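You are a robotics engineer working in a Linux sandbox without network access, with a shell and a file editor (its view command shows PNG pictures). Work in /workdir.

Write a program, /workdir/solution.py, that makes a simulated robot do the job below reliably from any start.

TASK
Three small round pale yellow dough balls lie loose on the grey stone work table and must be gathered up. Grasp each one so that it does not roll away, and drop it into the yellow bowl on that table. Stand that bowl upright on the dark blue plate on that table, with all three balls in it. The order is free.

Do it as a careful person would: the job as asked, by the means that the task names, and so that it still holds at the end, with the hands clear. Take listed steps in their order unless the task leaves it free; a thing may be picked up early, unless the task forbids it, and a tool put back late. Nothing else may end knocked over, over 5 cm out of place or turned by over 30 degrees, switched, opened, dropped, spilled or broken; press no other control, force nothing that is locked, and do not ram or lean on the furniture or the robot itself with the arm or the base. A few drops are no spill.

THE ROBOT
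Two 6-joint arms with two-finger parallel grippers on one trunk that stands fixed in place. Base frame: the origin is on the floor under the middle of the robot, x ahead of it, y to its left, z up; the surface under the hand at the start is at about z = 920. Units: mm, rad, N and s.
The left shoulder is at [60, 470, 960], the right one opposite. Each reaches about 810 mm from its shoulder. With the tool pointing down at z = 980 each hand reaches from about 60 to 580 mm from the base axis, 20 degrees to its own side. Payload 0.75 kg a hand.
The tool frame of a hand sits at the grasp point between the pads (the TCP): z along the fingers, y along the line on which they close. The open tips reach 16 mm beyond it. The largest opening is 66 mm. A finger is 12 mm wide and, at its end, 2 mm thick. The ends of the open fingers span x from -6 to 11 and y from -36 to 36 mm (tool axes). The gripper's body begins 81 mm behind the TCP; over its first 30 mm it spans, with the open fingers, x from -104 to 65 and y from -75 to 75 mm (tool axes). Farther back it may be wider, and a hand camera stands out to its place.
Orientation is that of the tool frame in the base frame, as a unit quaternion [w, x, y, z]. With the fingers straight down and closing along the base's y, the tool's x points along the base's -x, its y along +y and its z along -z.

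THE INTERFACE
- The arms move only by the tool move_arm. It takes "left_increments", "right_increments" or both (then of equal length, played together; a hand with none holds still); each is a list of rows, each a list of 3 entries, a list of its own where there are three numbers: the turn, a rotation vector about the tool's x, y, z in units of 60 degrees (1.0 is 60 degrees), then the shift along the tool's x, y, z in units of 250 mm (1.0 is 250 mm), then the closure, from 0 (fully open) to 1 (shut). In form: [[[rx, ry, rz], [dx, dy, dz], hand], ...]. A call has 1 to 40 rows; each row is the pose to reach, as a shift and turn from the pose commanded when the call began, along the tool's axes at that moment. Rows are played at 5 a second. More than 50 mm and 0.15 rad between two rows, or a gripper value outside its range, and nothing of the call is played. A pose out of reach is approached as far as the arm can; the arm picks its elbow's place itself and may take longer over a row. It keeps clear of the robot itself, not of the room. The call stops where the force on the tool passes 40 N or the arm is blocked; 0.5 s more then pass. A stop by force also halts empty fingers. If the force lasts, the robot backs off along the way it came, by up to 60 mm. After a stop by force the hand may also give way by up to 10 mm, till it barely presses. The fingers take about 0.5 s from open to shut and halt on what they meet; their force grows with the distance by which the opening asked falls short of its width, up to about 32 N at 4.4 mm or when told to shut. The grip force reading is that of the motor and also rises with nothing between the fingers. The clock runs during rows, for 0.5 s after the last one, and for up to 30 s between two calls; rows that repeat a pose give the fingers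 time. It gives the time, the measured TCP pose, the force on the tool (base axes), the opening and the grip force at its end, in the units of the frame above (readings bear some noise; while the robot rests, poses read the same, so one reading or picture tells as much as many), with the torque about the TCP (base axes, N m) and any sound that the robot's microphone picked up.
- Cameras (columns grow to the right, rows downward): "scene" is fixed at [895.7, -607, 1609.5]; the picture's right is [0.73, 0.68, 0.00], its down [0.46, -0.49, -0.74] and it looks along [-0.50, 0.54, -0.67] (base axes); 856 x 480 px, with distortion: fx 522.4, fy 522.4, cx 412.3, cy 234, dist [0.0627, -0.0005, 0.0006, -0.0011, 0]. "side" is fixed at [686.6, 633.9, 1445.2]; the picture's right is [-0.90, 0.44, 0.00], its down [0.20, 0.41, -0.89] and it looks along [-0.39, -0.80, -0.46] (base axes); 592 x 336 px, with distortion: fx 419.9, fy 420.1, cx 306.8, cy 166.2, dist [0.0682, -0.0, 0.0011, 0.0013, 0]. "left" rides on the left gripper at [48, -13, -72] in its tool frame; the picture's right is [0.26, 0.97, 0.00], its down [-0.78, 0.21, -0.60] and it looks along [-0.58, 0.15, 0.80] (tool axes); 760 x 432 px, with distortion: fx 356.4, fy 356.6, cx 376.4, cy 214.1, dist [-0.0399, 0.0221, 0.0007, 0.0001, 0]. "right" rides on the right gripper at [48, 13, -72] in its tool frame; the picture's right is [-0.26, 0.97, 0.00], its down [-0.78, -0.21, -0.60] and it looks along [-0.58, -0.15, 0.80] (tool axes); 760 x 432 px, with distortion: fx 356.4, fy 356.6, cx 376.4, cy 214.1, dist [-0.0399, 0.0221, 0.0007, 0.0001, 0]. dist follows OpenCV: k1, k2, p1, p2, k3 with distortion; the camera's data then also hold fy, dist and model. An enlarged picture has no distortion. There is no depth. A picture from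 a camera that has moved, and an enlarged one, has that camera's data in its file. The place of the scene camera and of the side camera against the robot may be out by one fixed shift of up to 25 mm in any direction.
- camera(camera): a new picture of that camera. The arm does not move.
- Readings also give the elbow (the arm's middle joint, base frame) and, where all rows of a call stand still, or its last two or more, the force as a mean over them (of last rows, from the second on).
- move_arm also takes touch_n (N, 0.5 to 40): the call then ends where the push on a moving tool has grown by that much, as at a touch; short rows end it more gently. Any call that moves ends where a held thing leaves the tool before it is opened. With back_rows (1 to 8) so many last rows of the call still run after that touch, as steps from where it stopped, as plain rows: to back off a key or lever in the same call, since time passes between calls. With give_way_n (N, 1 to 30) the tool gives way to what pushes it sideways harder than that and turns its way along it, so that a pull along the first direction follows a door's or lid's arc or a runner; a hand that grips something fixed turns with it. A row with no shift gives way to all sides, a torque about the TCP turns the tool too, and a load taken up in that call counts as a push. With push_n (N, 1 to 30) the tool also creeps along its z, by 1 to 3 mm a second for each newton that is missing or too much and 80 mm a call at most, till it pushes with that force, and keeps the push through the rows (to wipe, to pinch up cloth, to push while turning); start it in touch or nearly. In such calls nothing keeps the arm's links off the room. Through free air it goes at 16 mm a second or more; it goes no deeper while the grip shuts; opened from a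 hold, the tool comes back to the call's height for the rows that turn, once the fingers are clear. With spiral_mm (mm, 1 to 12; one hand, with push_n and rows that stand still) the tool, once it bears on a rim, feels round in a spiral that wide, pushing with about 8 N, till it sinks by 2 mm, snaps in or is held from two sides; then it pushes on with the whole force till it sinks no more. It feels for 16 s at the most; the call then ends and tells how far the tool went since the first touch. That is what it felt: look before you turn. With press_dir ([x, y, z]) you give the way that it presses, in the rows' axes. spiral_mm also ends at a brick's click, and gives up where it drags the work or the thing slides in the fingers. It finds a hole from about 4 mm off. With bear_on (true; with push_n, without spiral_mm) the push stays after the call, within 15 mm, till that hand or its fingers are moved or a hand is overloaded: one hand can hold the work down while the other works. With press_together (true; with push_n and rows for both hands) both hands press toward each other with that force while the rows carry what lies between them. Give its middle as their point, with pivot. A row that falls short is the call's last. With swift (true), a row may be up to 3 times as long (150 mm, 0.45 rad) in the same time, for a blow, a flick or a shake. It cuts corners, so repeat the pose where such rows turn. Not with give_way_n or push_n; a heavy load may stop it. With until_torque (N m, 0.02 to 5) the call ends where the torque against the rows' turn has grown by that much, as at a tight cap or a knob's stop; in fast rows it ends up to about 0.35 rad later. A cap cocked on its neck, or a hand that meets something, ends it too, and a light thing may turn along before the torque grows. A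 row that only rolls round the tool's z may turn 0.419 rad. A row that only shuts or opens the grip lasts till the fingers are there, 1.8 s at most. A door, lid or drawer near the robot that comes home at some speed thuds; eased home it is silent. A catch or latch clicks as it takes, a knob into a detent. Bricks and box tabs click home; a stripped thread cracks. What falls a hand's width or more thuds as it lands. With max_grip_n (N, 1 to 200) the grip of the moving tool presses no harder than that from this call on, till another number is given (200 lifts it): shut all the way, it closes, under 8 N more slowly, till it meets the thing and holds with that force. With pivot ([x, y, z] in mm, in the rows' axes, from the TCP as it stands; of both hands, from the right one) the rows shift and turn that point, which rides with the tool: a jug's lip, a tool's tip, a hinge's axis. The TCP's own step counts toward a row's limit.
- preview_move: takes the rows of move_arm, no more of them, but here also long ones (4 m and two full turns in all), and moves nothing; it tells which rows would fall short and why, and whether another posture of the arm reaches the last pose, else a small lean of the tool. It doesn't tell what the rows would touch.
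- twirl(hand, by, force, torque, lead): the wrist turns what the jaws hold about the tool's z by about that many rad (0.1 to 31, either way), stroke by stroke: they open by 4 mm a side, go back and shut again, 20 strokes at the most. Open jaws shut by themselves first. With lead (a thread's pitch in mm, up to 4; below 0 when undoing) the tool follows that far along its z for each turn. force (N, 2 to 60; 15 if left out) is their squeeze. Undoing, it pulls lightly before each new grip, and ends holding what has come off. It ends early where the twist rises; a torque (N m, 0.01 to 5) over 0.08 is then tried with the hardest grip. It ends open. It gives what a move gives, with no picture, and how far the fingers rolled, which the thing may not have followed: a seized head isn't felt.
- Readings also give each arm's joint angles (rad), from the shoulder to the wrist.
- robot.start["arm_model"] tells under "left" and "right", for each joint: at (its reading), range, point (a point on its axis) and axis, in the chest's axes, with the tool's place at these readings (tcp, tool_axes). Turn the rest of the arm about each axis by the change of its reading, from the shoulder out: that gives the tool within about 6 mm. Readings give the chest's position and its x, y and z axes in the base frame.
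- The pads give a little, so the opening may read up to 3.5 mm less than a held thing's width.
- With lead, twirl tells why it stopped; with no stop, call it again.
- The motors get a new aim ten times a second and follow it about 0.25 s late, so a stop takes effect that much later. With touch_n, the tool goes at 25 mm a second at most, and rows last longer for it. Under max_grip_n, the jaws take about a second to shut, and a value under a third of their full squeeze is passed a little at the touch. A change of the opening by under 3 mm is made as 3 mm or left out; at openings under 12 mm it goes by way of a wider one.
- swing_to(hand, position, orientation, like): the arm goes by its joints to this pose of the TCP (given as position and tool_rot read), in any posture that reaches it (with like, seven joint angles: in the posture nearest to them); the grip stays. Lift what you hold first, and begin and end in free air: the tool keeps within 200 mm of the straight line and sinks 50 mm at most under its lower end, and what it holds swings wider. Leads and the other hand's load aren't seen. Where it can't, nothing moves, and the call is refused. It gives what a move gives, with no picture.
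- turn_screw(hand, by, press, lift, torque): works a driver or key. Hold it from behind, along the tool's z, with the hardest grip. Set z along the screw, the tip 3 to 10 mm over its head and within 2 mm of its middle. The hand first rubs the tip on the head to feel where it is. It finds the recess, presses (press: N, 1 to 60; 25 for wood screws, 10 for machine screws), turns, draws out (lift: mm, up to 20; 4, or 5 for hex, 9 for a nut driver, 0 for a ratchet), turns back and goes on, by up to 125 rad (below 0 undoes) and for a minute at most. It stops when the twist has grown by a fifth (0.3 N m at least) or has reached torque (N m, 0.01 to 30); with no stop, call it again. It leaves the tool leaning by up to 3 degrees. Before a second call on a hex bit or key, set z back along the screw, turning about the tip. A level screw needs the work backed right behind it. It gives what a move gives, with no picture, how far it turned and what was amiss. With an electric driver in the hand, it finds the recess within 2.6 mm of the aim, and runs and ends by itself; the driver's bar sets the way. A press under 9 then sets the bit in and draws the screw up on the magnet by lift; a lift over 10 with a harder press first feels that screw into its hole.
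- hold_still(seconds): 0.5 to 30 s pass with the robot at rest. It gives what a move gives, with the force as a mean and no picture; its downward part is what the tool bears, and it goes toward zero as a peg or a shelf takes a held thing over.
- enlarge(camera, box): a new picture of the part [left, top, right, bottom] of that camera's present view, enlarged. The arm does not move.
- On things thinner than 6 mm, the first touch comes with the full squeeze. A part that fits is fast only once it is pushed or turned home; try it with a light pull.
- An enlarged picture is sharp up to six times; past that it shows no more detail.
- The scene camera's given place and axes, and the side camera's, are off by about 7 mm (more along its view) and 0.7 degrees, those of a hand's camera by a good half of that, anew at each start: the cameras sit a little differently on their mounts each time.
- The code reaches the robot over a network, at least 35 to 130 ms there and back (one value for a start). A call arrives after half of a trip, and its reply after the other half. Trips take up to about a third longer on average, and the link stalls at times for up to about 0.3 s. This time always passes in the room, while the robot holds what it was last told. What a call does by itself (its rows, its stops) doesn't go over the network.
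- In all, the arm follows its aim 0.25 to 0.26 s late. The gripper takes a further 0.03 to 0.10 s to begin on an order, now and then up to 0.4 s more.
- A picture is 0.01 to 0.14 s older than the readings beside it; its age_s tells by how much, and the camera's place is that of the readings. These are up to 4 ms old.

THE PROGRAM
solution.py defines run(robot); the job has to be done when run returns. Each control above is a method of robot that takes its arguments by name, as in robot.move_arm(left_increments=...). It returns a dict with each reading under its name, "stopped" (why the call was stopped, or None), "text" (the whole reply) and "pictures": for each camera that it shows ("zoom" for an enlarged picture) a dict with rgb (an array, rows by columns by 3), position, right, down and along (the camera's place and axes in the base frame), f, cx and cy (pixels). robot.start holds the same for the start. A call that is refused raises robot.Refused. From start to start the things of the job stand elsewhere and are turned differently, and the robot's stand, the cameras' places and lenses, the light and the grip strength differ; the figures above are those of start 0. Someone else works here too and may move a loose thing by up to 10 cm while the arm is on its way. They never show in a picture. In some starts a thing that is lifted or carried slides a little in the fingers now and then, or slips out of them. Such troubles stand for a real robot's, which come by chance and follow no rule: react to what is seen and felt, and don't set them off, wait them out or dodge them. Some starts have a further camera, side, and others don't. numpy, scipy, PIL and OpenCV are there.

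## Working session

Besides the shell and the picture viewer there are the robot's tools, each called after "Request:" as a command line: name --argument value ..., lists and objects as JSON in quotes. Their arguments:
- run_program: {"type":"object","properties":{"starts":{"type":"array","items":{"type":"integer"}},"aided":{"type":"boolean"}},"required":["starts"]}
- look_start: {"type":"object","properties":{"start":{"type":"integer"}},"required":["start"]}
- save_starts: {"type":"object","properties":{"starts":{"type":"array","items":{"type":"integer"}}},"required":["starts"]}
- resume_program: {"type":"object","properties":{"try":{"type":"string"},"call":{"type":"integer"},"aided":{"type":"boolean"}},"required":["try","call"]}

Start 0 reads:
clock: 0.0
left_position: [273.1, 98.5, 1167.0]
left_tool_rot: [-0.004, 0.001, 1.0, 0.005]
left_force: [0.2, -0.4, 0.8]
left_torque: [0.0, 0.01, 0.0]
left_width: 65.9
left_grasp_force: 0.0
left_joint angles: [1.051, 0.41, 0.0, 0.616, 0.002, 2.128, 1.049]
left_elbow: [147.1, 318.9, 1211.0]
right_position: [307.5, -175.7, 1167.7]
right_tool_rot: [-0.003, -0.001, 1.0, -0.004]
right_force: [-0.4, -0.5, -1.1]
right_torque: [0.0, -0.04, 0.03]
right_width: 65.9
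right_grasp_force: 0.0
right_joint angles: [0.873, 0.185, 0.0, 0.963, 0.0, 2.005, 0.869]
right_elbow: [133.0, -382.9, 1243.9]
chest position: [0.1, 0.0, 960.0]
chest axes: [[1.0, 0.0, 0.0], [0.0, 1.0, 0.0], [0.0, 0.0, 1.0]]
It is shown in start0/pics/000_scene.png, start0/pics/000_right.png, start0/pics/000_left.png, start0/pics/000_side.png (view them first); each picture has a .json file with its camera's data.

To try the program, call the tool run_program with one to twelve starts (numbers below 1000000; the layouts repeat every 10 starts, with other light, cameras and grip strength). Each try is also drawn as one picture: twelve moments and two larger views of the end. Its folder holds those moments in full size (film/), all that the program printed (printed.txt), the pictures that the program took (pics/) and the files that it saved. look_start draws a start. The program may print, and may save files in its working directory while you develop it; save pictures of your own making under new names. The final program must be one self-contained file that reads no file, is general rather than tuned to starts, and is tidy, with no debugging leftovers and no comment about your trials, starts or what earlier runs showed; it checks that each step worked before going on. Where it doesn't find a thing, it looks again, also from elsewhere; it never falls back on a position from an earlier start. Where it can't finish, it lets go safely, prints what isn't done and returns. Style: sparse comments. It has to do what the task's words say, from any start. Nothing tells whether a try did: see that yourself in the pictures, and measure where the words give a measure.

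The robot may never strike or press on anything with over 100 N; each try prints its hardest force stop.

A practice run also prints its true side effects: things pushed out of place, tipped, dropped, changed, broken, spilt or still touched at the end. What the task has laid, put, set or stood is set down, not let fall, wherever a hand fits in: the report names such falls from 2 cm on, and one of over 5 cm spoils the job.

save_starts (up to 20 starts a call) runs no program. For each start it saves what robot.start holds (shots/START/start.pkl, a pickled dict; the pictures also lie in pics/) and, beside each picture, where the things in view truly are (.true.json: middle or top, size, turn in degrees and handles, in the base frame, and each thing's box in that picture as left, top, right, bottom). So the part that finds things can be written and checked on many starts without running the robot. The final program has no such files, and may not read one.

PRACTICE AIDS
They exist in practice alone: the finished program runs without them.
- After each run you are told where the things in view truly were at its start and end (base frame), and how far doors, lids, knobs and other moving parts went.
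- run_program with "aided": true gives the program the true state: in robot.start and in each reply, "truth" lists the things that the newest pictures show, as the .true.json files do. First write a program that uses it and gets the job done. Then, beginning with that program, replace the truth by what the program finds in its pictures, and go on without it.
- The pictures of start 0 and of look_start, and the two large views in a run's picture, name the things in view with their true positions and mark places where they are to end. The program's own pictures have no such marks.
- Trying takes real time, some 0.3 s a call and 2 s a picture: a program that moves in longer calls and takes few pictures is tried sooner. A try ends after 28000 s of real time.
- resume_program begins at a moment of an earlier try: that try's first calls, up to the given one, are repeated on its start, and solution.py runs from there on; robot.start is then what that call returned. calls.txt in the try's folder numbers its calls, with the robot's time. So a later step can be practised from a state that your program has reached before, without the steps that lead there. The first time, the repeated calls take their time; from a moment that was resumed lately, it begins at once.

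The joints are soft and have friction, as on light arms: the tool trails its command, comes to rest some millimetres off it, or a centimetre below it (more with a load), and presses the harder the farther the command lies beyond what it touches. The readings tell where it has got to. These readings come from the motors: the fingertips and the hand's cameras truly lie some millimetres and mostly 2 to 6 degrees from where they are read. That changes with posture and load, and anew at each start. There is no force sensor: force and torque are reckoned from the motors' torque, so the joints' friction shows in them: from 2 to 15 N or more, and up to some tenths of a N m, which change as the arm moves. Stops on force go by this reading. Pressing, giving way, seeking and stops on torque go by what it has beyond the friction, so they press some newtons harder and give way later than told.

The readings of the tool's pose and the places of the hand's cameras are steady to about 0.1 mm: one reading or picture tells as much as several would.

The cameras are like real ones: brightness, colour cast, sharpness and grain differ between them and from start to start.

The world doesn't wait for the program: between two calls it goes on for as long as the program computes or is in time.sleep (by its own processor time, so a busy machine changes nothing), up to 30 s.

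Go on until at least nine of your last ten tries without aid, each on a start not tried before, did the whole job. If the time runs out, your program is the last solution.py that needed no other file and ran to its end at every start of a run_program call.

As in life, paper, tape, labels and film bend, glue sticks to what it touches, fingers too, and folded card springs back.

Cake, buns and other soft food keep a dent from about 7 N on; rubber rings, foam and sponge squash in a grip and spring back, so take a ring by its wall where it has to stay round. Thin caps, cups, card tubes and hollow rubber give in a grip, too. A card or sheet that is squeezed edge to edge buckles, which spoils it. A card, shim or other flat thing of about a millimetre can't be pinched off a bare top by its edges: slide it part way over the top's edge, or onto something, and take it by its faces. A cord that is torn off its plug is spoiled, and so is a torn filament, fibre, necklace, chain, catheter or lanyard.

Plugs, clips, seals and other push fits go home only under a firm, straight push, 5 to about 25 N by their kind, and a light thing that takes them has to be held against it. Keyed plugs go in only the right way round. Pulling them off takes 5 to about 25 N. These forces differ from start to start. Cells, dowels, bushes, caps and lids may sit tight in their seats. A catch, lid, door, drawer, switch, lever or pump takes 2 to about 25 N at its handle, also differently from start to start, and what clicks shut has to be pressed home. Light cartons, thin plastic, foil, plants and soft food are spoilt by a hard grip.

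```bash
cd /workdir; ls -laR . | head -50; for f in start0/pics/*.json; do echo $f; cat $f; echo; done; nproc; free -g; python3 -c "import cv2, scipy, numpy, sys; print(cv2.__version__, scipy.__version__, numpy.__version__, sys.version)"; pip list 2>/dev/null
```

```text
.:
total 16
drwxr-xr-x  4 agent agent 4096 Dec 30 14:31 .
drwxr-xr-x 22 root  root  4096 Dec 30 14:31 ..
drwxr-xr-x  2 agent agent 4096 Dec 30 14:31 pics
drwxr-xr-x  3 agent agent 4096 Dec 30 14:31 start0

./pics:
total 8
drwxr-xr-x 2 agent agent 4096 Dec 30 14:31 .
drwxr-xr-x 4 agent agent 4096 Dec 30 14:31 ..

./start0:
total 12
drwxr-xr-x 3 agent agent 4096 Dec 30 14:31 .
drwxr-xr-x 4 agent agent 4096 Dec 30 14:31 ..
drwxr-xr-x 2 agent agent 4096 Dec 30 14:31 pics

./start0/pics:
total 1848
drwxr-xr-x 2 agent agent   4096 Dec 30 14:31 .
drwxr-xr-x 3 agent agent   4096 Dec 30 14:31 ..
-rw-r--r-- 1 agent agent    271 Jan  1  1970 000_left.json
-rw-r--r-- 1 agent agent 409645 Jan  1  1970 000_left.png
-rw-r--r-- 1 agent agent    275 Jan  1  1970 000_right.json
-rw-r--r-- 1 agent agent 447418 Jan  1  1970 000_right.png
-rw-r--r-- 1 agent agent    275 Jan  1  1970 000_scene.json
-rw-r--r-- 1 agent agent 634854 Jan  1  1970 000_scene.png
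-rw-r--r-- 1 agent agent    270 Jan  1  1970 000_side.json
-rw-r--r-- 1 agent agent 366049 Jan  1  1970 000_side.png
start0/pics/000_left.json
{"position": [225.2, 85.1, 1240.2], "right": [-0.2539, 0.9671, 0.0119], "down": [0.7804, 0.1976, 0.5933], "along": [0.5715, 0.16, -0.8049], "f": 356.4, "cx": 376.4, "cy": 214.1, "fy": 356.6, "dist": [-0.0399, 0.0221, 0.0007, 0.0001, 0], "model": "radial", "age_s": 0.052}
start0/pics/000_right.json
{"position": [259.9, -161.7, 1239.6], "right": [0.255, 0.9669, -0.0101], "down": [0.7803, -0.1995, 0.5928], "along": [0.5711, -0.159, -0.8054], "f": 356.4, "cx": 376.4, "cy": 214.1, "fy": 356.6, "dist": [-0.0399, 0.0221, 0.0007, 0.0001, 0], "model": "radial", "age_s": 0.033}
start0/pics/000_scene.json
{"position": [895.7, -607.0, 1609.5], "right": [0.7345, 0.6786, 0.0], "down": [0.4562, -0.4937, -0.7403], "along": [-0.5024, 0.5437, -0.6723], "f": 522.4, "cx": 412.3, "cy": 234.0, "fy": 522.4, "dist": [0.0627, -0.0005, 0.0006, -0.0011, 0], "model": "radial", "age_s": 0.096}
start0/pics/000_side.json
{"position": [686.6, 633.9, 1445.2], "right": [-0.8994, 0.437, 0.0], "down": [0.1996, 0.4107, -0.8897], "along": [-0.3888, -0.8002, -0.4566], "f": 419.9, "cx": 306.8, "cy": 166.2, "fy": 420.1, "dist": [0.0682, -0.0, 0.0011, 0.0013, 0], "model": "radial", "age_s": 0.096}
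2
               total        used        free      shared  buff/cache   available
Mem:               3           0           3           0           0           3
Swap:              0           0           0
4.12.0 1.16.1 2.3.5 3.13.15 (main, Aug  5 2026, 12:25:43) [GCC 15.3.0]
```

View /workdir/start0/pics/000_scene.png

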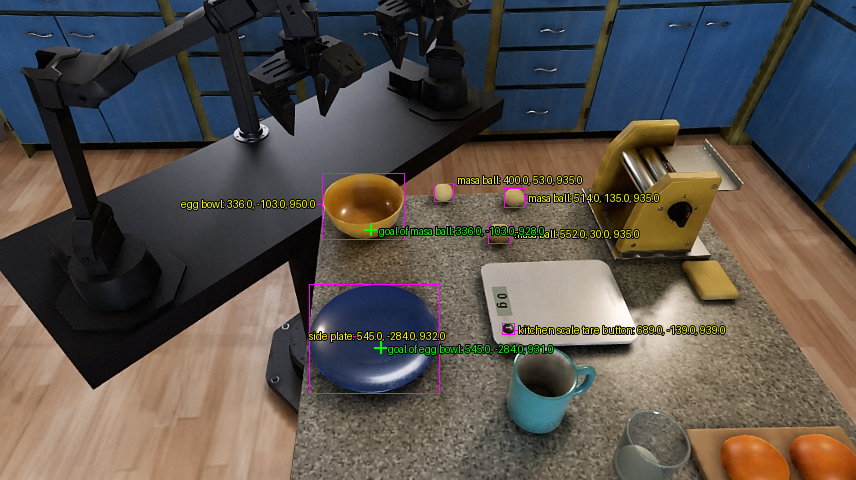

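View /workdir/start0/pics/000_right.png

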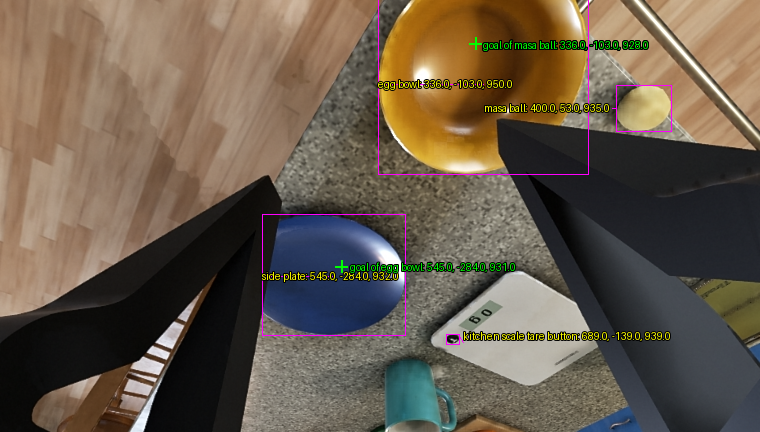

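View /workdir/start0/pics/000_left.png

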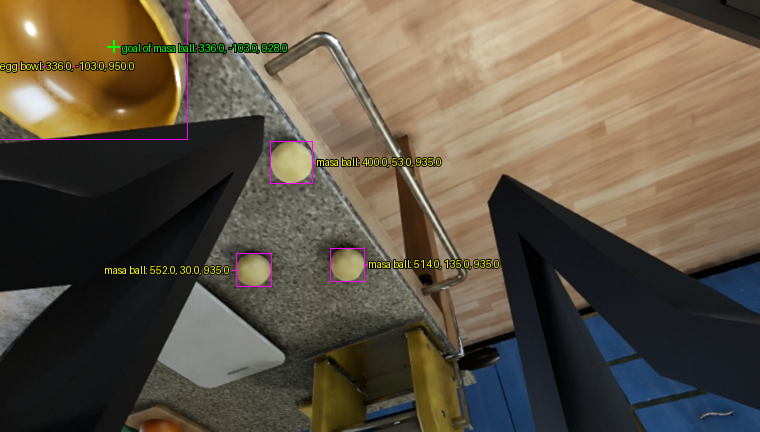

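View /workdir/start0/pics/000_side.png

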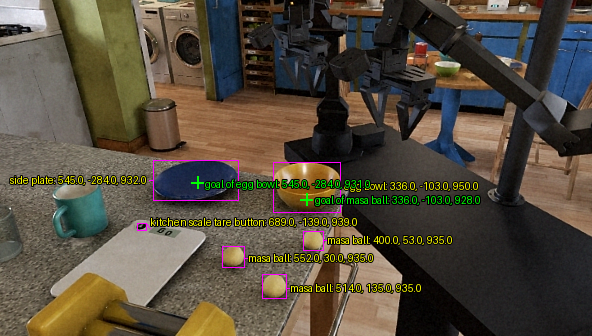

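Request:
save_starts --starts '[0,1,2,3,4,5,6,7,8,9,10,11,12,13,14,15,16,17,18,19]'

```text
shots/0: start.pkl, pics/000_scene.true.json, pics/000_right.true.json, pics/000_left.true.json, pics/000_side.true.json
shots/1: start.pkl, pics/000_scene.true.json, pics/000_right.true.json, pics/000_left.true.json, pics/000_side.true.json
shots/2: start.pkl, pics/000_scene.true.json, pics/000_right.true.json, pics/000_left.true.json, pics/000_side.true.json
shots/3: start.pkl, pics/000_scene.true.json, pics/000_right.true.json, pics/000_left.true.json, pics/000_side.true.json
shots/4: start.pkl, pics/000_scene.true.json, pics/000_right.true.json, pics/000_left.true.json, pics/000_side.true.json
shots/5: start.pkl, pics/000_scene.true.json, pics/000_right.true.json, pics/000_left.true.json, pics/000_side.true.json
shots/6: start.pkl, pics/000_scene.true.json, pics/000_right.true.json, pics/000_left.true.json, pics/000_side.true.json
shots/7: start.pkl, pics/000_scene.true.json, pics/000_right.true.json, pics/000_left.true.json, pics/000_side.true.json
shots/8: start.pkl, pics/000_scene.true.json, pics/000_right.true.json, pics/000_left.true.json, pics/000_side.true.json
shots/9: start.pkl, pics/000_scene.true.json, pics/000_right.true.json, pics/000_left.true.json, pics/000_side.true.json
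shots/10: start.pkl, pics/000_scene.true.json, pics/000_right.true.json, pics/000_left.true.json, pics/000_side.true.json
shots/11: start.pkl, pics/000_scene.true.json, pics/000_right.true.json, pics/000_left.true.json, pics/000_side.true.json
shots/12: start.pkl, pics/000_scene.true.json, pics/000_right.true.json, pics/000_left.true.json, pics/000_side.true.json
shots/13: start.pkl, pics/000_scene.true.json, pics/000_right.true.json, pics/000_left.true.json, pics/000_side.true.json
shots/14: start.pkl, pics/000_scene.true.json, pics/000_right.true.json, pics/000_left.true.json, pics/000_side.true.json
shots/15: start.pkl, pics/000_scene.true.json, pics/000_right.true.json, pics/000_left.true.json, pics/000_side.true.json
shots/16: start.pkl, pics/000_scene.true.json, pics/000_right.true.json, pics/000_left.true.json, pics/000_side.true.json
shots/17: start.pkl, pics/000_scene.true.json, pics/000_right.true.json, pics/000_left.true.json, pics/000_side.true.json
shots/18: start.pkl, pics/000_scene.true.json, pics/000_right.true.json, pics/000_left.true.json, pics/000_side.true.json
shots/19: start.pkl, pics/000_scene.true.json, pics/000_right.true.json, pics/000_left.true.json, pics/000_side.true.json
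```

```bash
cd /workdir; ls shots/0 shots/0/pics; cat shots/0/pics/000_scene.true.json; echo; python3 -c "
import pickle, numpy as np
s=pickle.load(open('shots/0/start.pkl','rb'))
for k,v in s.items():
    if k=='pictures':
        for c,p in v.items():
            print(c,{a:(b.shape if a=='rgb' else b) for a,b in p.items()})
    else: print(k,repr(v))
"
```

```text
shots/0:
pics
start.pkl

shots/0/pics:
000_left.json
000_left.png
000_left.true.json
000_right.json
000_right.png
000_right.true.json
000_scene.json
000_scene.png
000_scene.true.json
000_side.json
000_side.png
000_side.true.json
{"time_s": 0.0, "things": [{"name": "masa ball", "centre": [514.0, 135.0, 935.0], "size": [40.0, 40.0, 31.0], "yaw": -22.0, "tilt": 0, "foot_top_z": [920.0, 951.0], "box": [504, 188, 524, 207]}, {"name": "egg bowl", "centre": [336.0, -103.0, 950.0], "size": [150.0, 143.0, 61.0], "yaw": -135.0, "tilt": 0, "foot_top_z": [920.0, 981.0], "box": [322, 173, 404, 239]}, {"name": "masa ball", "centre": [400.0, 53.0, 935.0], "size": [40.0, 40.0, 31.0], "yaw": -40.0, "tilt": 0, "foot_top_z": [920.0, 951.0], "box": [434, 183, 453, 201]}, {"name": "masa ball", "centre": [552.0, 30.0, 935.0], "size": [40.0, 40.0, 31.0], "yaw": 136.0, "tilt": 0, "foot_top_z": [920.0, 951.0], "box": [488, 223, 510, 243]}, {"name": "side plate", "centre": [545.0, -284.0, 932.0], "size": [196.0, 186.0, 24.0], "yaw": 161.0, "tilt": 0, "foot_top_z": [920.0, 944.0], "box": [309, 284, 439, 393]}, {"name": "kitchen scale tare button", "centre": [689.0, -139.0, 939.0], "handles": [[689.0, -139.0, 941.0]], "moves": "slides", "axis": [0.0, 0.0, -1.0], "now": -0.0, "shut_open": [0.0, 2.0], "box": [502, 323, 514, 334]}]}
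stopped None
text 'clock: 0.0\nleft_position: [273.1, 98.5, 1167.0]\nleft_tool_rot: [-0.004, 0.001, 1.0, 0.005]\nleft_force: [0.2, -0.4, 0.8]\nleft_torque: [0.0, 0.01, 0.0]\nleft_width: 65.9\nleft_grasp_force: 0.0\nleft_joint angles: [1.051, 0.41, 0.0, 0.616, 0.002, 2.128, 1.049]\nleft_elbow: [147.1, 318.9, 1211.0]\nright_position: [307.5, -175.7, 1167.7]\nright_tool_rot: [-0.003, -0.001, 1.0, -0.004]\nright_force: [-0.4, -0.5, -1.1]\nright_torque: [0.0, -0.04, 0.03]\nright_width: 65.9\nright_grasp_force: 0.0\nright_joint angles: [0.873, 0.185, 0.0, 0.963, 0.0, 2.005, 0.869]\nright_elbow: [133.0, -382.9, 1243.9]\nchest position: [0.1, 0.0, 960.0]\nchest axes: [[1.0, 0.0, 0.0], [0.0, 1.0, 0.0], [0.0, 0.0, 1.0]]'
clock 0.0
left_position [273.1, 98.5, 1167.0]
left_tool_rot [-0.004, 0.001, 1.0, 0.005]
left_force [0.2, -0.4, 0.8]
left_torque [0.0, 0.01, 0.0]
left_width 65.9
left_grasp_force 0.0
left_joint angles [1.051, 0.41, 0.0, 0.616, 0.002, 2.128, 1.049]
left_elbow [147.1, 318.9, 1211.0]
right_position [307.5, -175.7, 1167.7]
right_tool_rot [-0.003, -0.001, 1.0, -0.004]
right_force [-0.4, -0.5, -1.1]
right_torque [0.0, -0.04, 0.03]
right_width 65.9
right_grasp_force 0.0
right_joint angles [0.873, 0.185, 0.0, 0.963, 0.0, 2.005, 0.869]
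right_elbow [133.0, -382.9, 1243.9]
chest position [0.1, 0.0, 960.0]
chest axes [[1.0, 0.0, 0.0], [0.0, 1.0, 0.0], [0.0, 0.0, 1.0]]
scene {'position': array([ 895.7, -607. , 1609.5]), 'right': array([0.7345, 0.6786, 0.    ]), 'down': array([ 0.4562, -0.4937, -0.7403]), 'along': array([-0.5024,  0.5437, -0.6723]), 'f': 522.4, 'cx': 412.3, 'cy': 234.0, 'fy': 522.4, 'dist': array([ 0.0627, -0.0005,  0.0006, -0.0011,  0.    ]), 'model': 'radial', 'age_s': 0.096, 'rgb': (480, 856, 3)}
right {'position': array([ 259.9, -161.7, 1239.6]), 'right': array([ 0.255 ,  0.9669, -0.0101]), 'down': array([ 0.7803, -0.1995,  0.5928]), 'along': array([ 0.5711, -0.159 , -0.8054]), 'f': 356.4, 'cx': 376.4, 'cy': 214.1, 'fy': 356.6, 'dist': array([-0.0399,  0.0221,  0.0007,  0.0001,  0.    ]), 'model': 'radial', 'age_s': 0.033, 'rgb': (432, 760, 3)}
left {'position': array([ 225.2,   85.1, 1240.2]), 'right': array([-0.2539,  0.9671,  0.0119]), 'down': array([0.7804, 0.1976, 0.5933]), 'along': array([ 0.5715,  0.16  , -0.8049]), 'f': 356.4, 'cx': 376.4, 'cy': 214.1, 'fy': 356.6, 'dist': array([-0.0399,  0.0221,  0.0007,  0.0001,  0.    ]), 'model': 'radial', 'age_s': 0.052, 'rgb': (432, 760, 3)}
side {'position': array([ 686.6,  633.9, 1445.2]), 'right': array([-0.8994,  0.437 ,  0.    ]), 'down': array([ 0.1996,  0.4107, -0.8897]), 'along': array([-0.3888, -0.8002, -0.4566]), 'f': 419.9, 'cx': 306.8, 'cy': 166.2, 'fy': 420.1, 'dist': array([ 0.0682, -0.    ,  0.0011,  0.0013,  0.    ]), 'model': 'radial', 'age_s': 0.096, 'rgb': (336, 592, 3)}
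arm_model {'left': {'at': [1.04982, 0.40963, 0.0, 0.61662, 0.0014, 2.12721, 1.04859], 'range': [[-3.05433, 3.05433], [-1.81514, 1.22173], [0.0, 0.0], [0.03491, 3.10669], [-3.05433, 3.05433], [-1.8326, 2.19911], [-3.05433, 3.05433]], 'point': [[60.0, 470.0, -48.1], [60.0, 470.0, 0.0], [60.0, 470.0, 0.0], [146.7, 319.0, 251.5], [231.8, 170.6, 355.0], [274.4, 96.4, 406.8], [273.6, 97.4, 302.1]], 'axis': [[0.0, 0.0, -1.0], [0.8674, 0.4977, 0.0], [0.0, 0.0, 0.0], [0.8674, 0.4977, 0.0], [-0.4257, 0.742, -0.5179], [0.8677, 0.4971, -0.0011], [0.007, -0.0099, 0.9999]], 'slides': [False, False, False, False, False, False, False], 'tcp': [273.1, 98.4, 207.1], 'tool_axes': [[-1.0, 0.0012, 0.0062], [0.0013, 1.0, 0.0099], [-0.0062, 0.0099, -0.9999]]}, 'right': {'at': [0.87179, 0.18431, 0.0, 0.9629, -0.00052, 2.00556, 0.86917], 'range': [[-3.05433, 3.05433], [-1.81514, 1.22173], [0.0, 0.0], [0.03491, 3.10669], [-3.05433, 3.05433], [-1.8326, 2.19911], [-3.05433, 3.05433]], 'point': [[60.0, -470.0, -48.0], [60.0, -470.0, 0.0], [60.0, -470.0, 0.0], [133.0, -383.1, 284.0], [250.3, -243.5, 366.2], [309.0, -173.7, 407.3], [308.3, -174.7, 302.6]], 'axis': [[0.0, 0.0, 1.0], [-0.7655, 0.6434, 0.0], [0.0, 0.0, 0.0], [-0.7655, 0.6434, 0.0], [0.5865, 0.6979, 0.411], [-0.7654, 0.6436, -0.0005], [-0.0069, -0.009, -0.9999]], 'slides': [False, False, False, False, False, False, False], 'tcp': [307.7, -175.5, 207.6], 'tool_axes': [[-1.0, -0.0016, 0.0061], [-0.0016, 1.0, -0.0089], [-0.0061, -0.009, -0.9999]]}}
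```

```bash
cd /workdir; mkdir -p dev; cat > dev/sheet.py <<'E'
import pickle, numpy as np, cv2, sys
def sheet(starts, cam, out, cols=2, scale=1.0):
    ims=[]
    for s in starts:
        d=pickle.load(open(f'shots/{s}/start.pkl','rb'))
        if cam not in d['pictures']: continue
        im=d['pictures'][cam]['rgb'][:,:,::-1].copy()
        im=cv2.resize(im,None,fx=scale,fy=scale,interpolation=cv2.INTER_AREA)
        cv2.putText(im,str(s),(5,25),0,0.9,(0,255,0),2)
        ims.append(im)
    while len(ims)%cols: ims.append(np.zeros_like(ims[0]))
    cv2.imwrite(out,np.vstack([np.hstack(ims[i:i+cols]) for i in range(0,len(ims),cols)]))
if __name__=='__main__':
    sheet(range(0,6),'scene','dev/s_a.png')
    sheet(range(6,12),'scene','dev/s_b.png')
    sheet(range(12,20),'scene','dev/s_c.png')
E
python3 dev/sheet.py
```

```text
(no output)
```

View /workdir/dev/s_a.png

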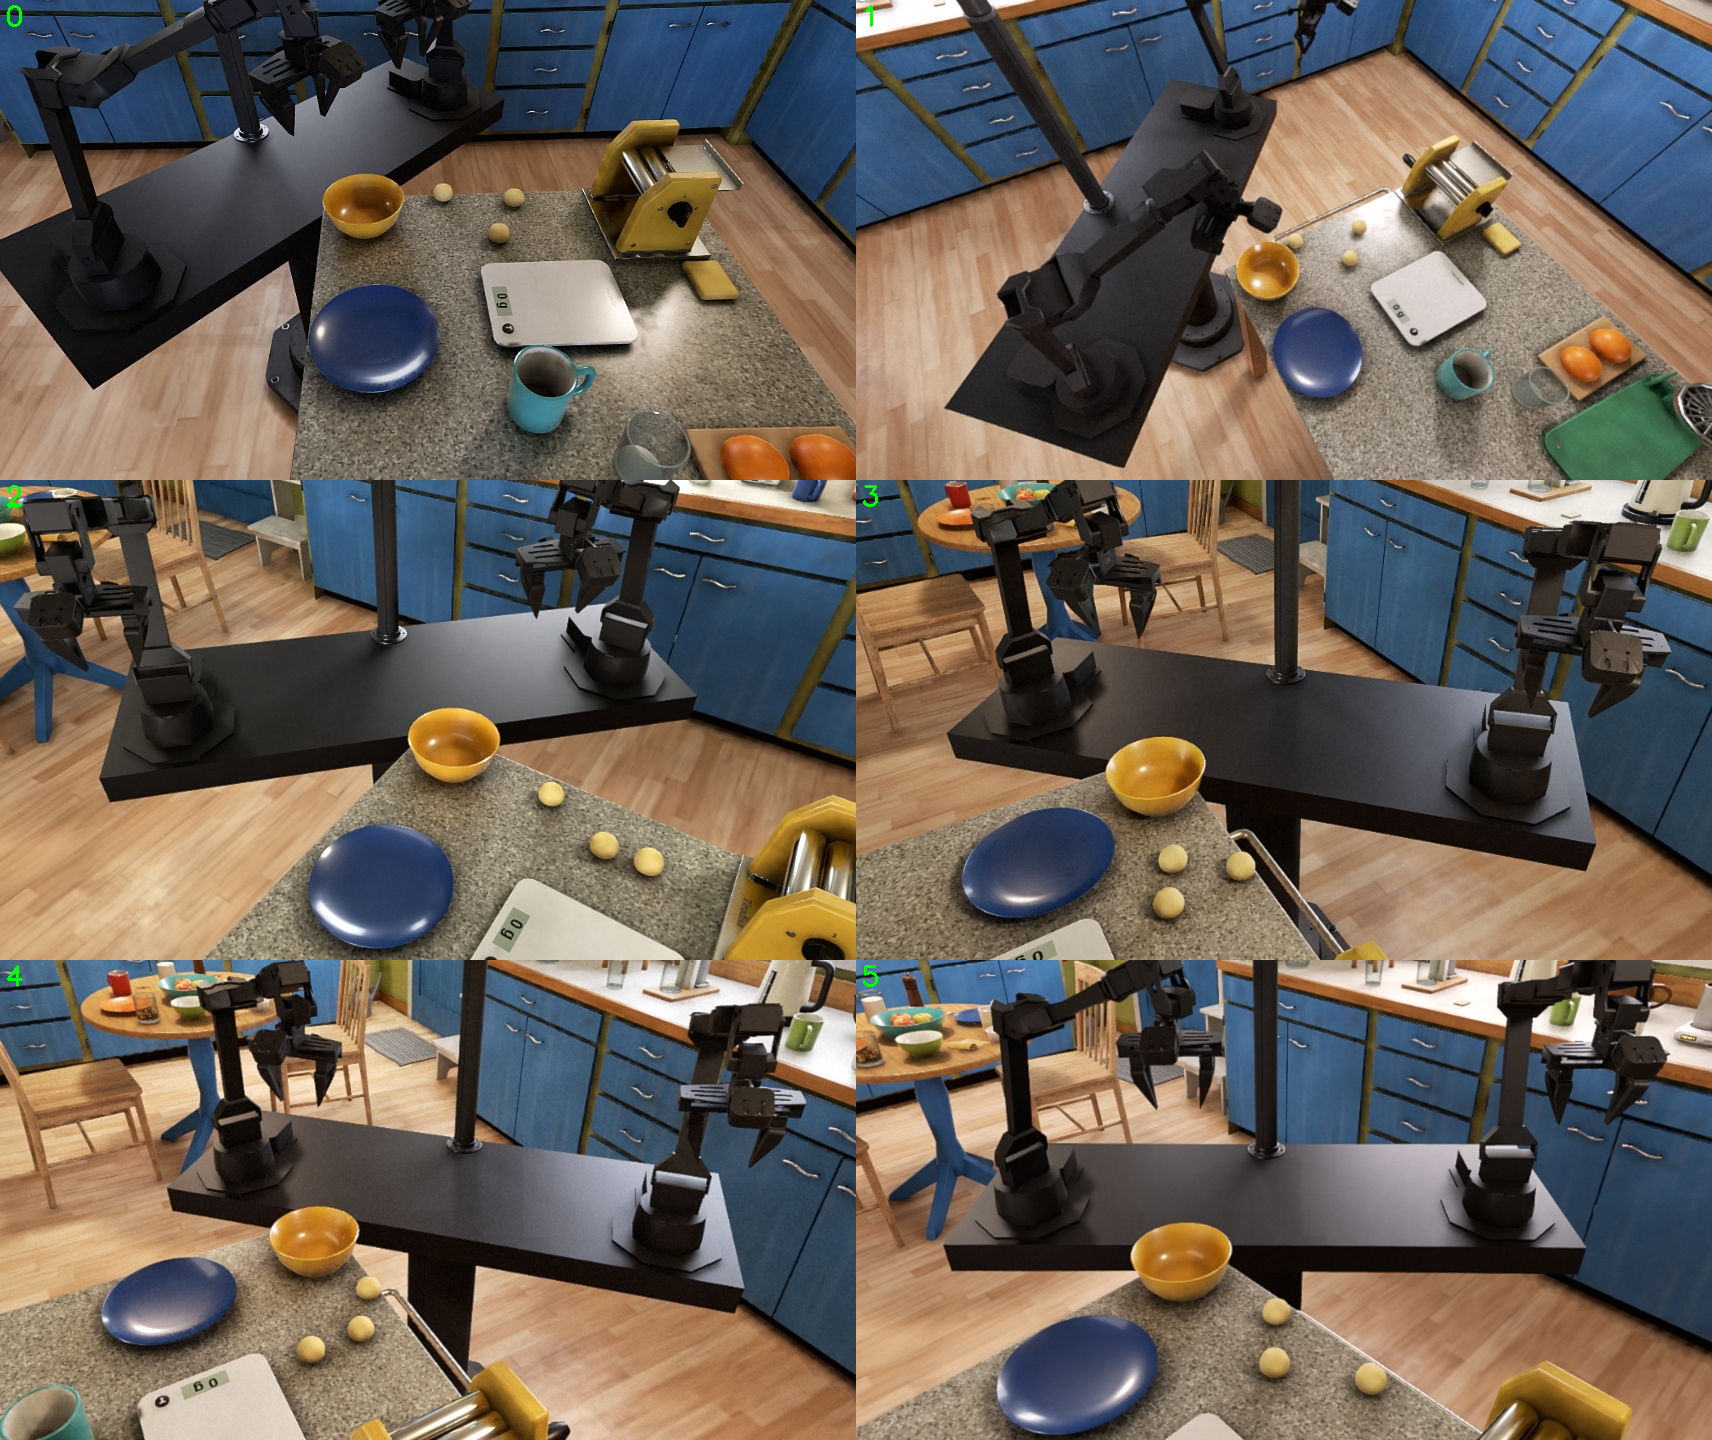

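View /workdir/dev/s_b.png

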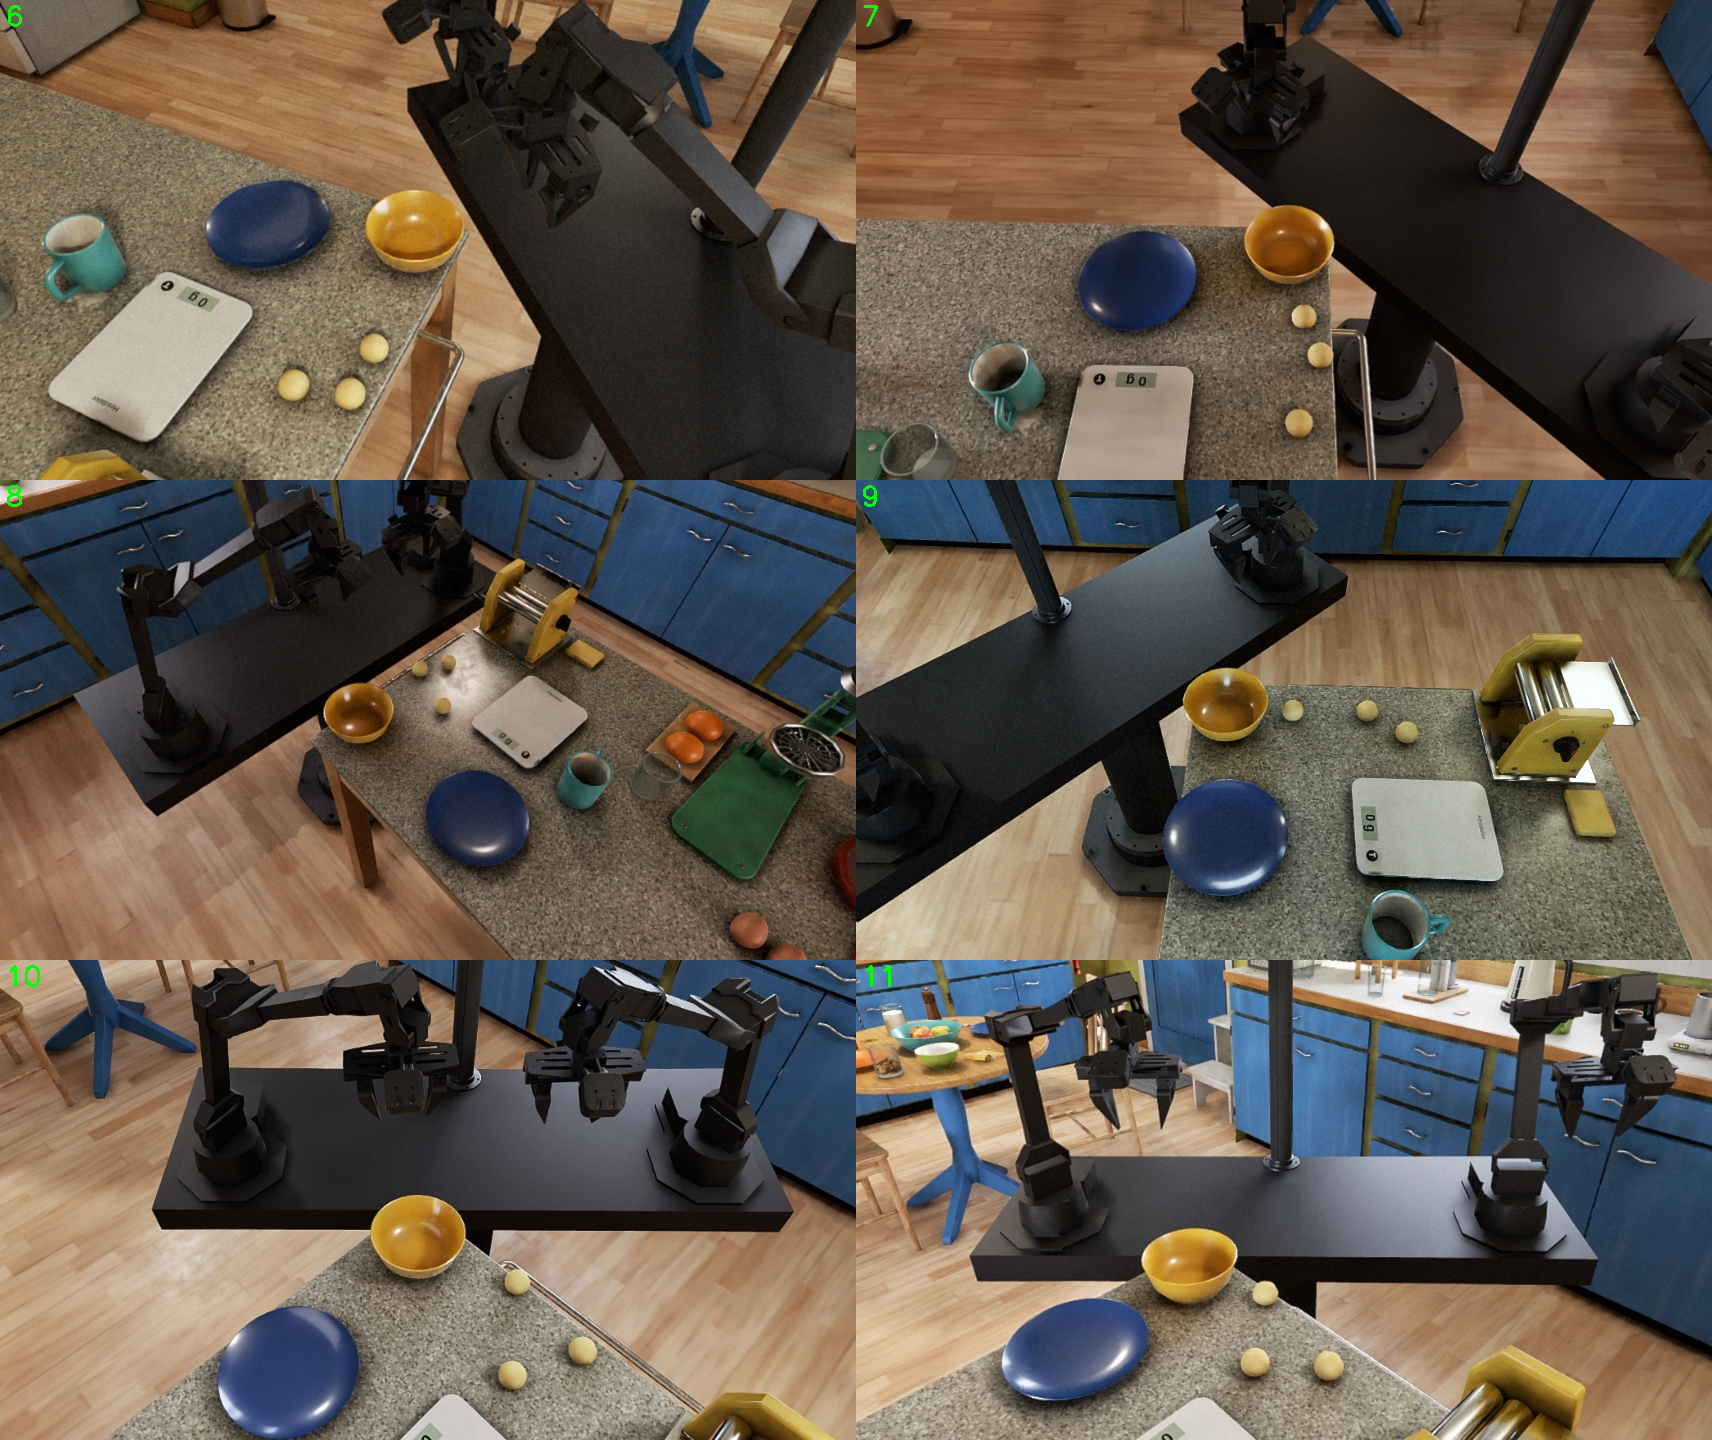

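```bash
cd /workdir; cat > dev/tab.py <<'E'
import pickle, json, glob, numpy as np, sys
for s in range(int(sys.argv[1]),int(sys.argv[2])):
    d=pickle.load(open(f'shots/{s}/start.pkl','rb'))
    th={}
    for f in glob.glob(f'shots/{s}/pics/*.true.json'):
        for t in json.load(open(f))['things']:
            th[(t['name'],tuple(t['centre']))]=t
    print(s, 'cams',list(d['pictures']), 'scene',d['pictures']['scene']['position'],'L',d['left_position'],'R',d['right_position'], 'chest', d['chest position'])
    for k in sorted(th):
        t=th[k]
        if 'size' in t: print('   ',k[0],k[1],t['size'],t['foot_top_z'])
E
python3 dev/tab.py 0 13
```

```text
0 cams ['scene', 'right', 'left', 'side'] scene [ 895.7 -607.  1609.5] L [273.1, 98.5, 1167.0] R [307.5, -175.7, 1167.7] chest [0.1, 0.0, 960.0]
    egg bowl (336.0, -103.0, 950.0) [150.0, 143.0, 61.0] [920.0, 981.0]
    masa ball (400.0, 53.0, 935.0) [40.0, 40.0, 31.0] [920.0, 951.0]
    masa ball (514.0, 135.0, 935.0) [40.0, 40.0, 31.0] [920.0, 951.0]
    masa ball (552.0, 30.0, 935.0) [40.0, 40.0, 31.0] [920.0, 951.0]
    side plate (545.0, -284.0, 932.0) [196.0, 186.0, 24.0] [920.0, 944.0]
1 cams ['scene', 'right', 'left', 'side'] scene [ 501.3 -563.9 1835.5] L [300.2, 470.0, 1165.8] R [299.2, -190.3, 1167.5] chest [0.2, 0.2, 959.8]
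    egg bowl (371.0, -138.0, 950.0) [150.0, 143.0, 61.0] [920.0, 981.0]
    masa ball (409.0, -18.0, 935.0) [40.0, 40.0, 31.0] [920.0, 951.0]
    masa ball (554.0, -27.0, 935.0) [40.0, 40.0, 31.0] [920.0, 951.0]
    masa ball (559.0, 72.0, 935.0) [40.0, 40.0, 31.0] [920.0, 951.0]
    side plate (528.0, -277.0, 932.0) [196.0, 186.0, 24.0] [920.0, 944.0]
2 cams ['scene', 'right', 'left', 'side'] scene [1073.2 -203.  1645.8] L [304.4, 181.5, 1168.4] R [300.5, -470.1, 1158.4] chest [0.0, -0.0, 960.0]
    egg bowl (359.0, 15.0, 950.0) [150.0, 143.0, 61.0] [920.0, 981.0]
    masa ball (474.0, 144.0, 935.0) [40.0, 40.0, 31.0] [920.0, 951.0]
    masa ball (583.0, 180.0, 935.0) [40.0, 40.0, 31.0] [920.0, 951.0]
    masa ball (622.0, 228.0, 935.0) [40.0, 40.0, 31.0] [920.0, 951.0]
    side plate (583.0, -143.0, 932.0) [196.0, 186.0, 24.0] [920.0, 944.0]
3 cams ['scene', 'right', 'left', 'side'] scene [1015.6  280.3 1610.8] L [300.5, 470.4, 1165.5] R [253.3, -141.4, 1168.1] chest [0.1, -0.0, 959.9]
    egg bowl (333.0, -73.0, 950.0) [150.0, 143.0, 61.0] [920.0, 981.0]
    masa ball (453.0, 98.0, 935.0) [40.0, 40.0, 31.0] [920.0, 951.0]
    masa ball (463.0, 4.0, 935.0) [40.0, 40.0, 31.0] [920.0, 951.0]
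    masa ball (534.0, 26.0, 935.0) [40.0, 40.0, 31.0] [920.0, 951.0]
    side plate (509.0, -170.0, 932.0) [196.0, 186.0, 24.0] [920.0, 944.0]
4 cams ['scene', 'right', 'left', 'side'] scene [1201.   222.5 1639.2] L [300.2, 469.8, 1164.3] R [291.6, -202.4, 1167.9] chest [0.1, -0.0, 960.0]
    egg bowl (416.0, -139.0, 950.0) [150.0, 143.0, 61.0] [920.0, 981.0]
    masa ball (477.0, -23.0, 935.0) [40.0, 40.0, 31.0] [920.0, 951.0]
    masa ball (565.0, -5.0, 935.0) [40.0, 40.0, 31.0] [920.0, 951.0]
    masa ball (623.0, -60.0, 935.0) [40.0, 40.0, 31.0] [920.0, 951.0]
    side plate (586.0, -307.0, 932.0) [196.0, 186.0, 24.0] [920.0, 944.0]
5 cams ['scene', 'right', 'left', 'side'] scene [1168.8   35.6 1573.1] L [300.0, 470.2, 1163.5] R [259.0, -130.7, 1167.3] chest [0.0, -0.0, 960.1]
    egg bowl (390.0, -118.0, 950.0) [150.0, 143.0, 61.0] [920.0, 981.0]
    masa ball (473.0, 25.0, 935.0) [40.0, 40.0, 31.0] [920.0, 951.0]
    masa ball (570.0, 23.0, 935.0) [40.0, 40.0, 31.0] [920.0, 951.0]
    masa ball (595.0, 144.0, 935.0) [40.0, 40.0, 31.0] [920.0, 951.0]
    side plate (586.0, -224.0, 932.0) [196.0, 186.0, 24.0] [920.0, 944.0]
6 cams ['scene', 'right', 'left', 'side'] scene [ 557.2  517.2 1650.7] L [268.0, 112.0, 1167.6] R [267.1, -113.7, 1167.5] chest [-0.1, 0.0, 960.0]
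    egg bowl (356.0, -60.0, 950.0) [150.0, 143.0, 61.0] [920.0, 981.0]
    masa ball (472.0, 99.0, 935.0) [40.0, 40.0, 31.0] [920.0, 951.0]
    masa ball (521.0, 152.0, 935.0) [40.0, 40.0, 31.0] [920.0, 951.0]
    masa ball (586.0, 115.0, 935.0) [40.0, 40.0, 31.0] [920.0, 951.0]
    side plate (562.0, -180.0, 932.0) [196.0, 186.0, 24.0] [920.0, 944.0]
7 cams ['scene', 'right', 'left', 'side'] scene [ 789.9  342.5 1859.1] L [300.3, 469.8, 1164.1] R [296.0, -195.1, 1168.0] chest [-0.2, 0.2, 959.9]
    egg bowl (322.0, -105.0, 950.0) [150.0, 143.0, 61.0] [920.0, 981.0]
    masa ball (388.0, -2.0, 935.0) [40.0, 40.0, 31.0] [920.0, 951.0]
    masa ball (418.0, 63.0, 935.0) [40.0, 40.0, 31.0] [920.0, 951.0]
    masa ball (518.0, 115.0, 935.0) [40.0, 40.0, 31.0] [920.0, 951.0]
    side plate (540.0, -243.0, 932.0) [196.0, 186.0, 24.0] [920.0, 944.0]
8 cams ['scene', 'right', 'left', 'side'] scene [ 899.  -474.9 1740. ] L [273.1, 98.1, 1166.4] R [264.9, -118.8, 1167.3] chest [0.1, 0.0, 960.0]
    egg bowl (381.0, -162.0, 950.0) [150.0, 143.0, 61.0] [920.0, 981.0]
    kitchen scale (630.0, 125.0, 929.0) [170.0, 220.0, 18.0] [920.0, 938.0]
    masa ball (352.0, 47.0, 935.0) [40.0, 40.0, 31.0] [920.0, 951.0]
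    masa ball (383.0, 114.0, 935.0) [40.0, 40.0, 31.0] [920.0, 951.0]
    masa ball (472.0, 6.0, 935.0) [40.0, 40.0, 31.0] [920.0, 951.0]
    side plate (709.0, -138.0, 932.0) [196.0, 186.0, 24.0] [920.0, 944.0]
9 cams ['scene', 'right', 'left', 'side'] scene [ 872.9 -326.5 1793.5] L [305.2, 180.8, 1167.6] R [300.4, -469.9, 1158.0] chest [-0.0, 0.0, 960.1]
    egg bowl (364.0, 53.0, 950.0) [150.0, 143.0, 61.0] [920.0, 981.0]
    masa ball (438.0, 148.0, 935.0) [40.0, 40.0, 31.0] [920.0, 951.0]
    masa ball (532.0, 248.0, 935.0) [40.0, 40.0, 31.0] [920.0, 951.0]
    masa ball (612.0, 263.0, 935.0) [40.0, 40.0, 31.0] [920.0, 951.0]
    side plate (544.0, -103.0, 932.0) [196.0, 186.0, 24.0] [920.0, 944.0]
10 cams ['scene', 'right', 'left', 'side'] scene [ 932.1 -118.2 1801.4] L [268.0, 111.4, 1167.3] R [261.7, -125.6, 1167.4] chest [-0.1, -0.0, 960.0]
    egg bowl (336.0, -103.0, 950.0) [150.0, 143.0, 61.0] [920.0, 981.0]
    masa ball (400.0, 53.0, 935.0) [40.0, 40.0, 31.0] [920.0, 951.0]
    masa ball (514.0, 135.0, 935.0) [40.0, 40.0, 31.0] [920.0, 951.0]
    masa ball (552.0, 30.0, 935.0) [40.0, 40.0, 31.0] [920.0, 951.0]
    side plate (545.0, -284.0, 932.0) [196.0, 186.0, 24.0] [920.0, 944.0]
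11 cams ['scene', 'right', 'left', 'side'] scene [1189.3   15.9 1586.4] L [300.5, 469.9, 1166.3] R [280.6, -216.6, 1168.3] chest [0.0, 0.1, 959.9]
    egg bowl (371.0, -138.0, 950.0) [150.0, 143.0, 61.0] [920.0, 981.0]
    masa ball (409.0, -18.0, 935.0) [40.0, 40.0, 31.0] [920.0, 951.0]
    masa ball (554.0, -28.0, 935.0) [40.0, 40.0, 31.0] [920.0, 951.0]
    masa ball (559.0, 72.0, 935.0) [40.0, 40.0, 31.0] [920.0, 951.0]
    side plate (528.0, -277.0, 932.0) [196.0, 186.0, 24.0] [920.0, 944.0]
12 cams ['scene', 'right', 'left', 'side'] scene [ 316.3  951.  1646.5] L [228.9, 680.9, 1161.3] R [273.1, -99.1, 1167.8] chest [-0.1, 0.1, 960.0]
    egg bowl (359.0, 15.0, 950.0) [150.0, 143.0, 61.0] [920.0, 981.0]
    masa ball (474.0, 144.0, 935.0) [40.0, 40.0, 31.0] [920.0, 951.0]
    masa ball (583.0, 180.0, 935.0) [40.0, 40.0, 31.0] [920.0, 951.0]
    masa ball (622.0, 229.0, 935.0) [40.0, 40.0, 31.0] [920.0, 951.0]
    side plate (583.0, -143.0, 932.0) [196.0, 186.0, 24.0] [920.0, 944.0]
```

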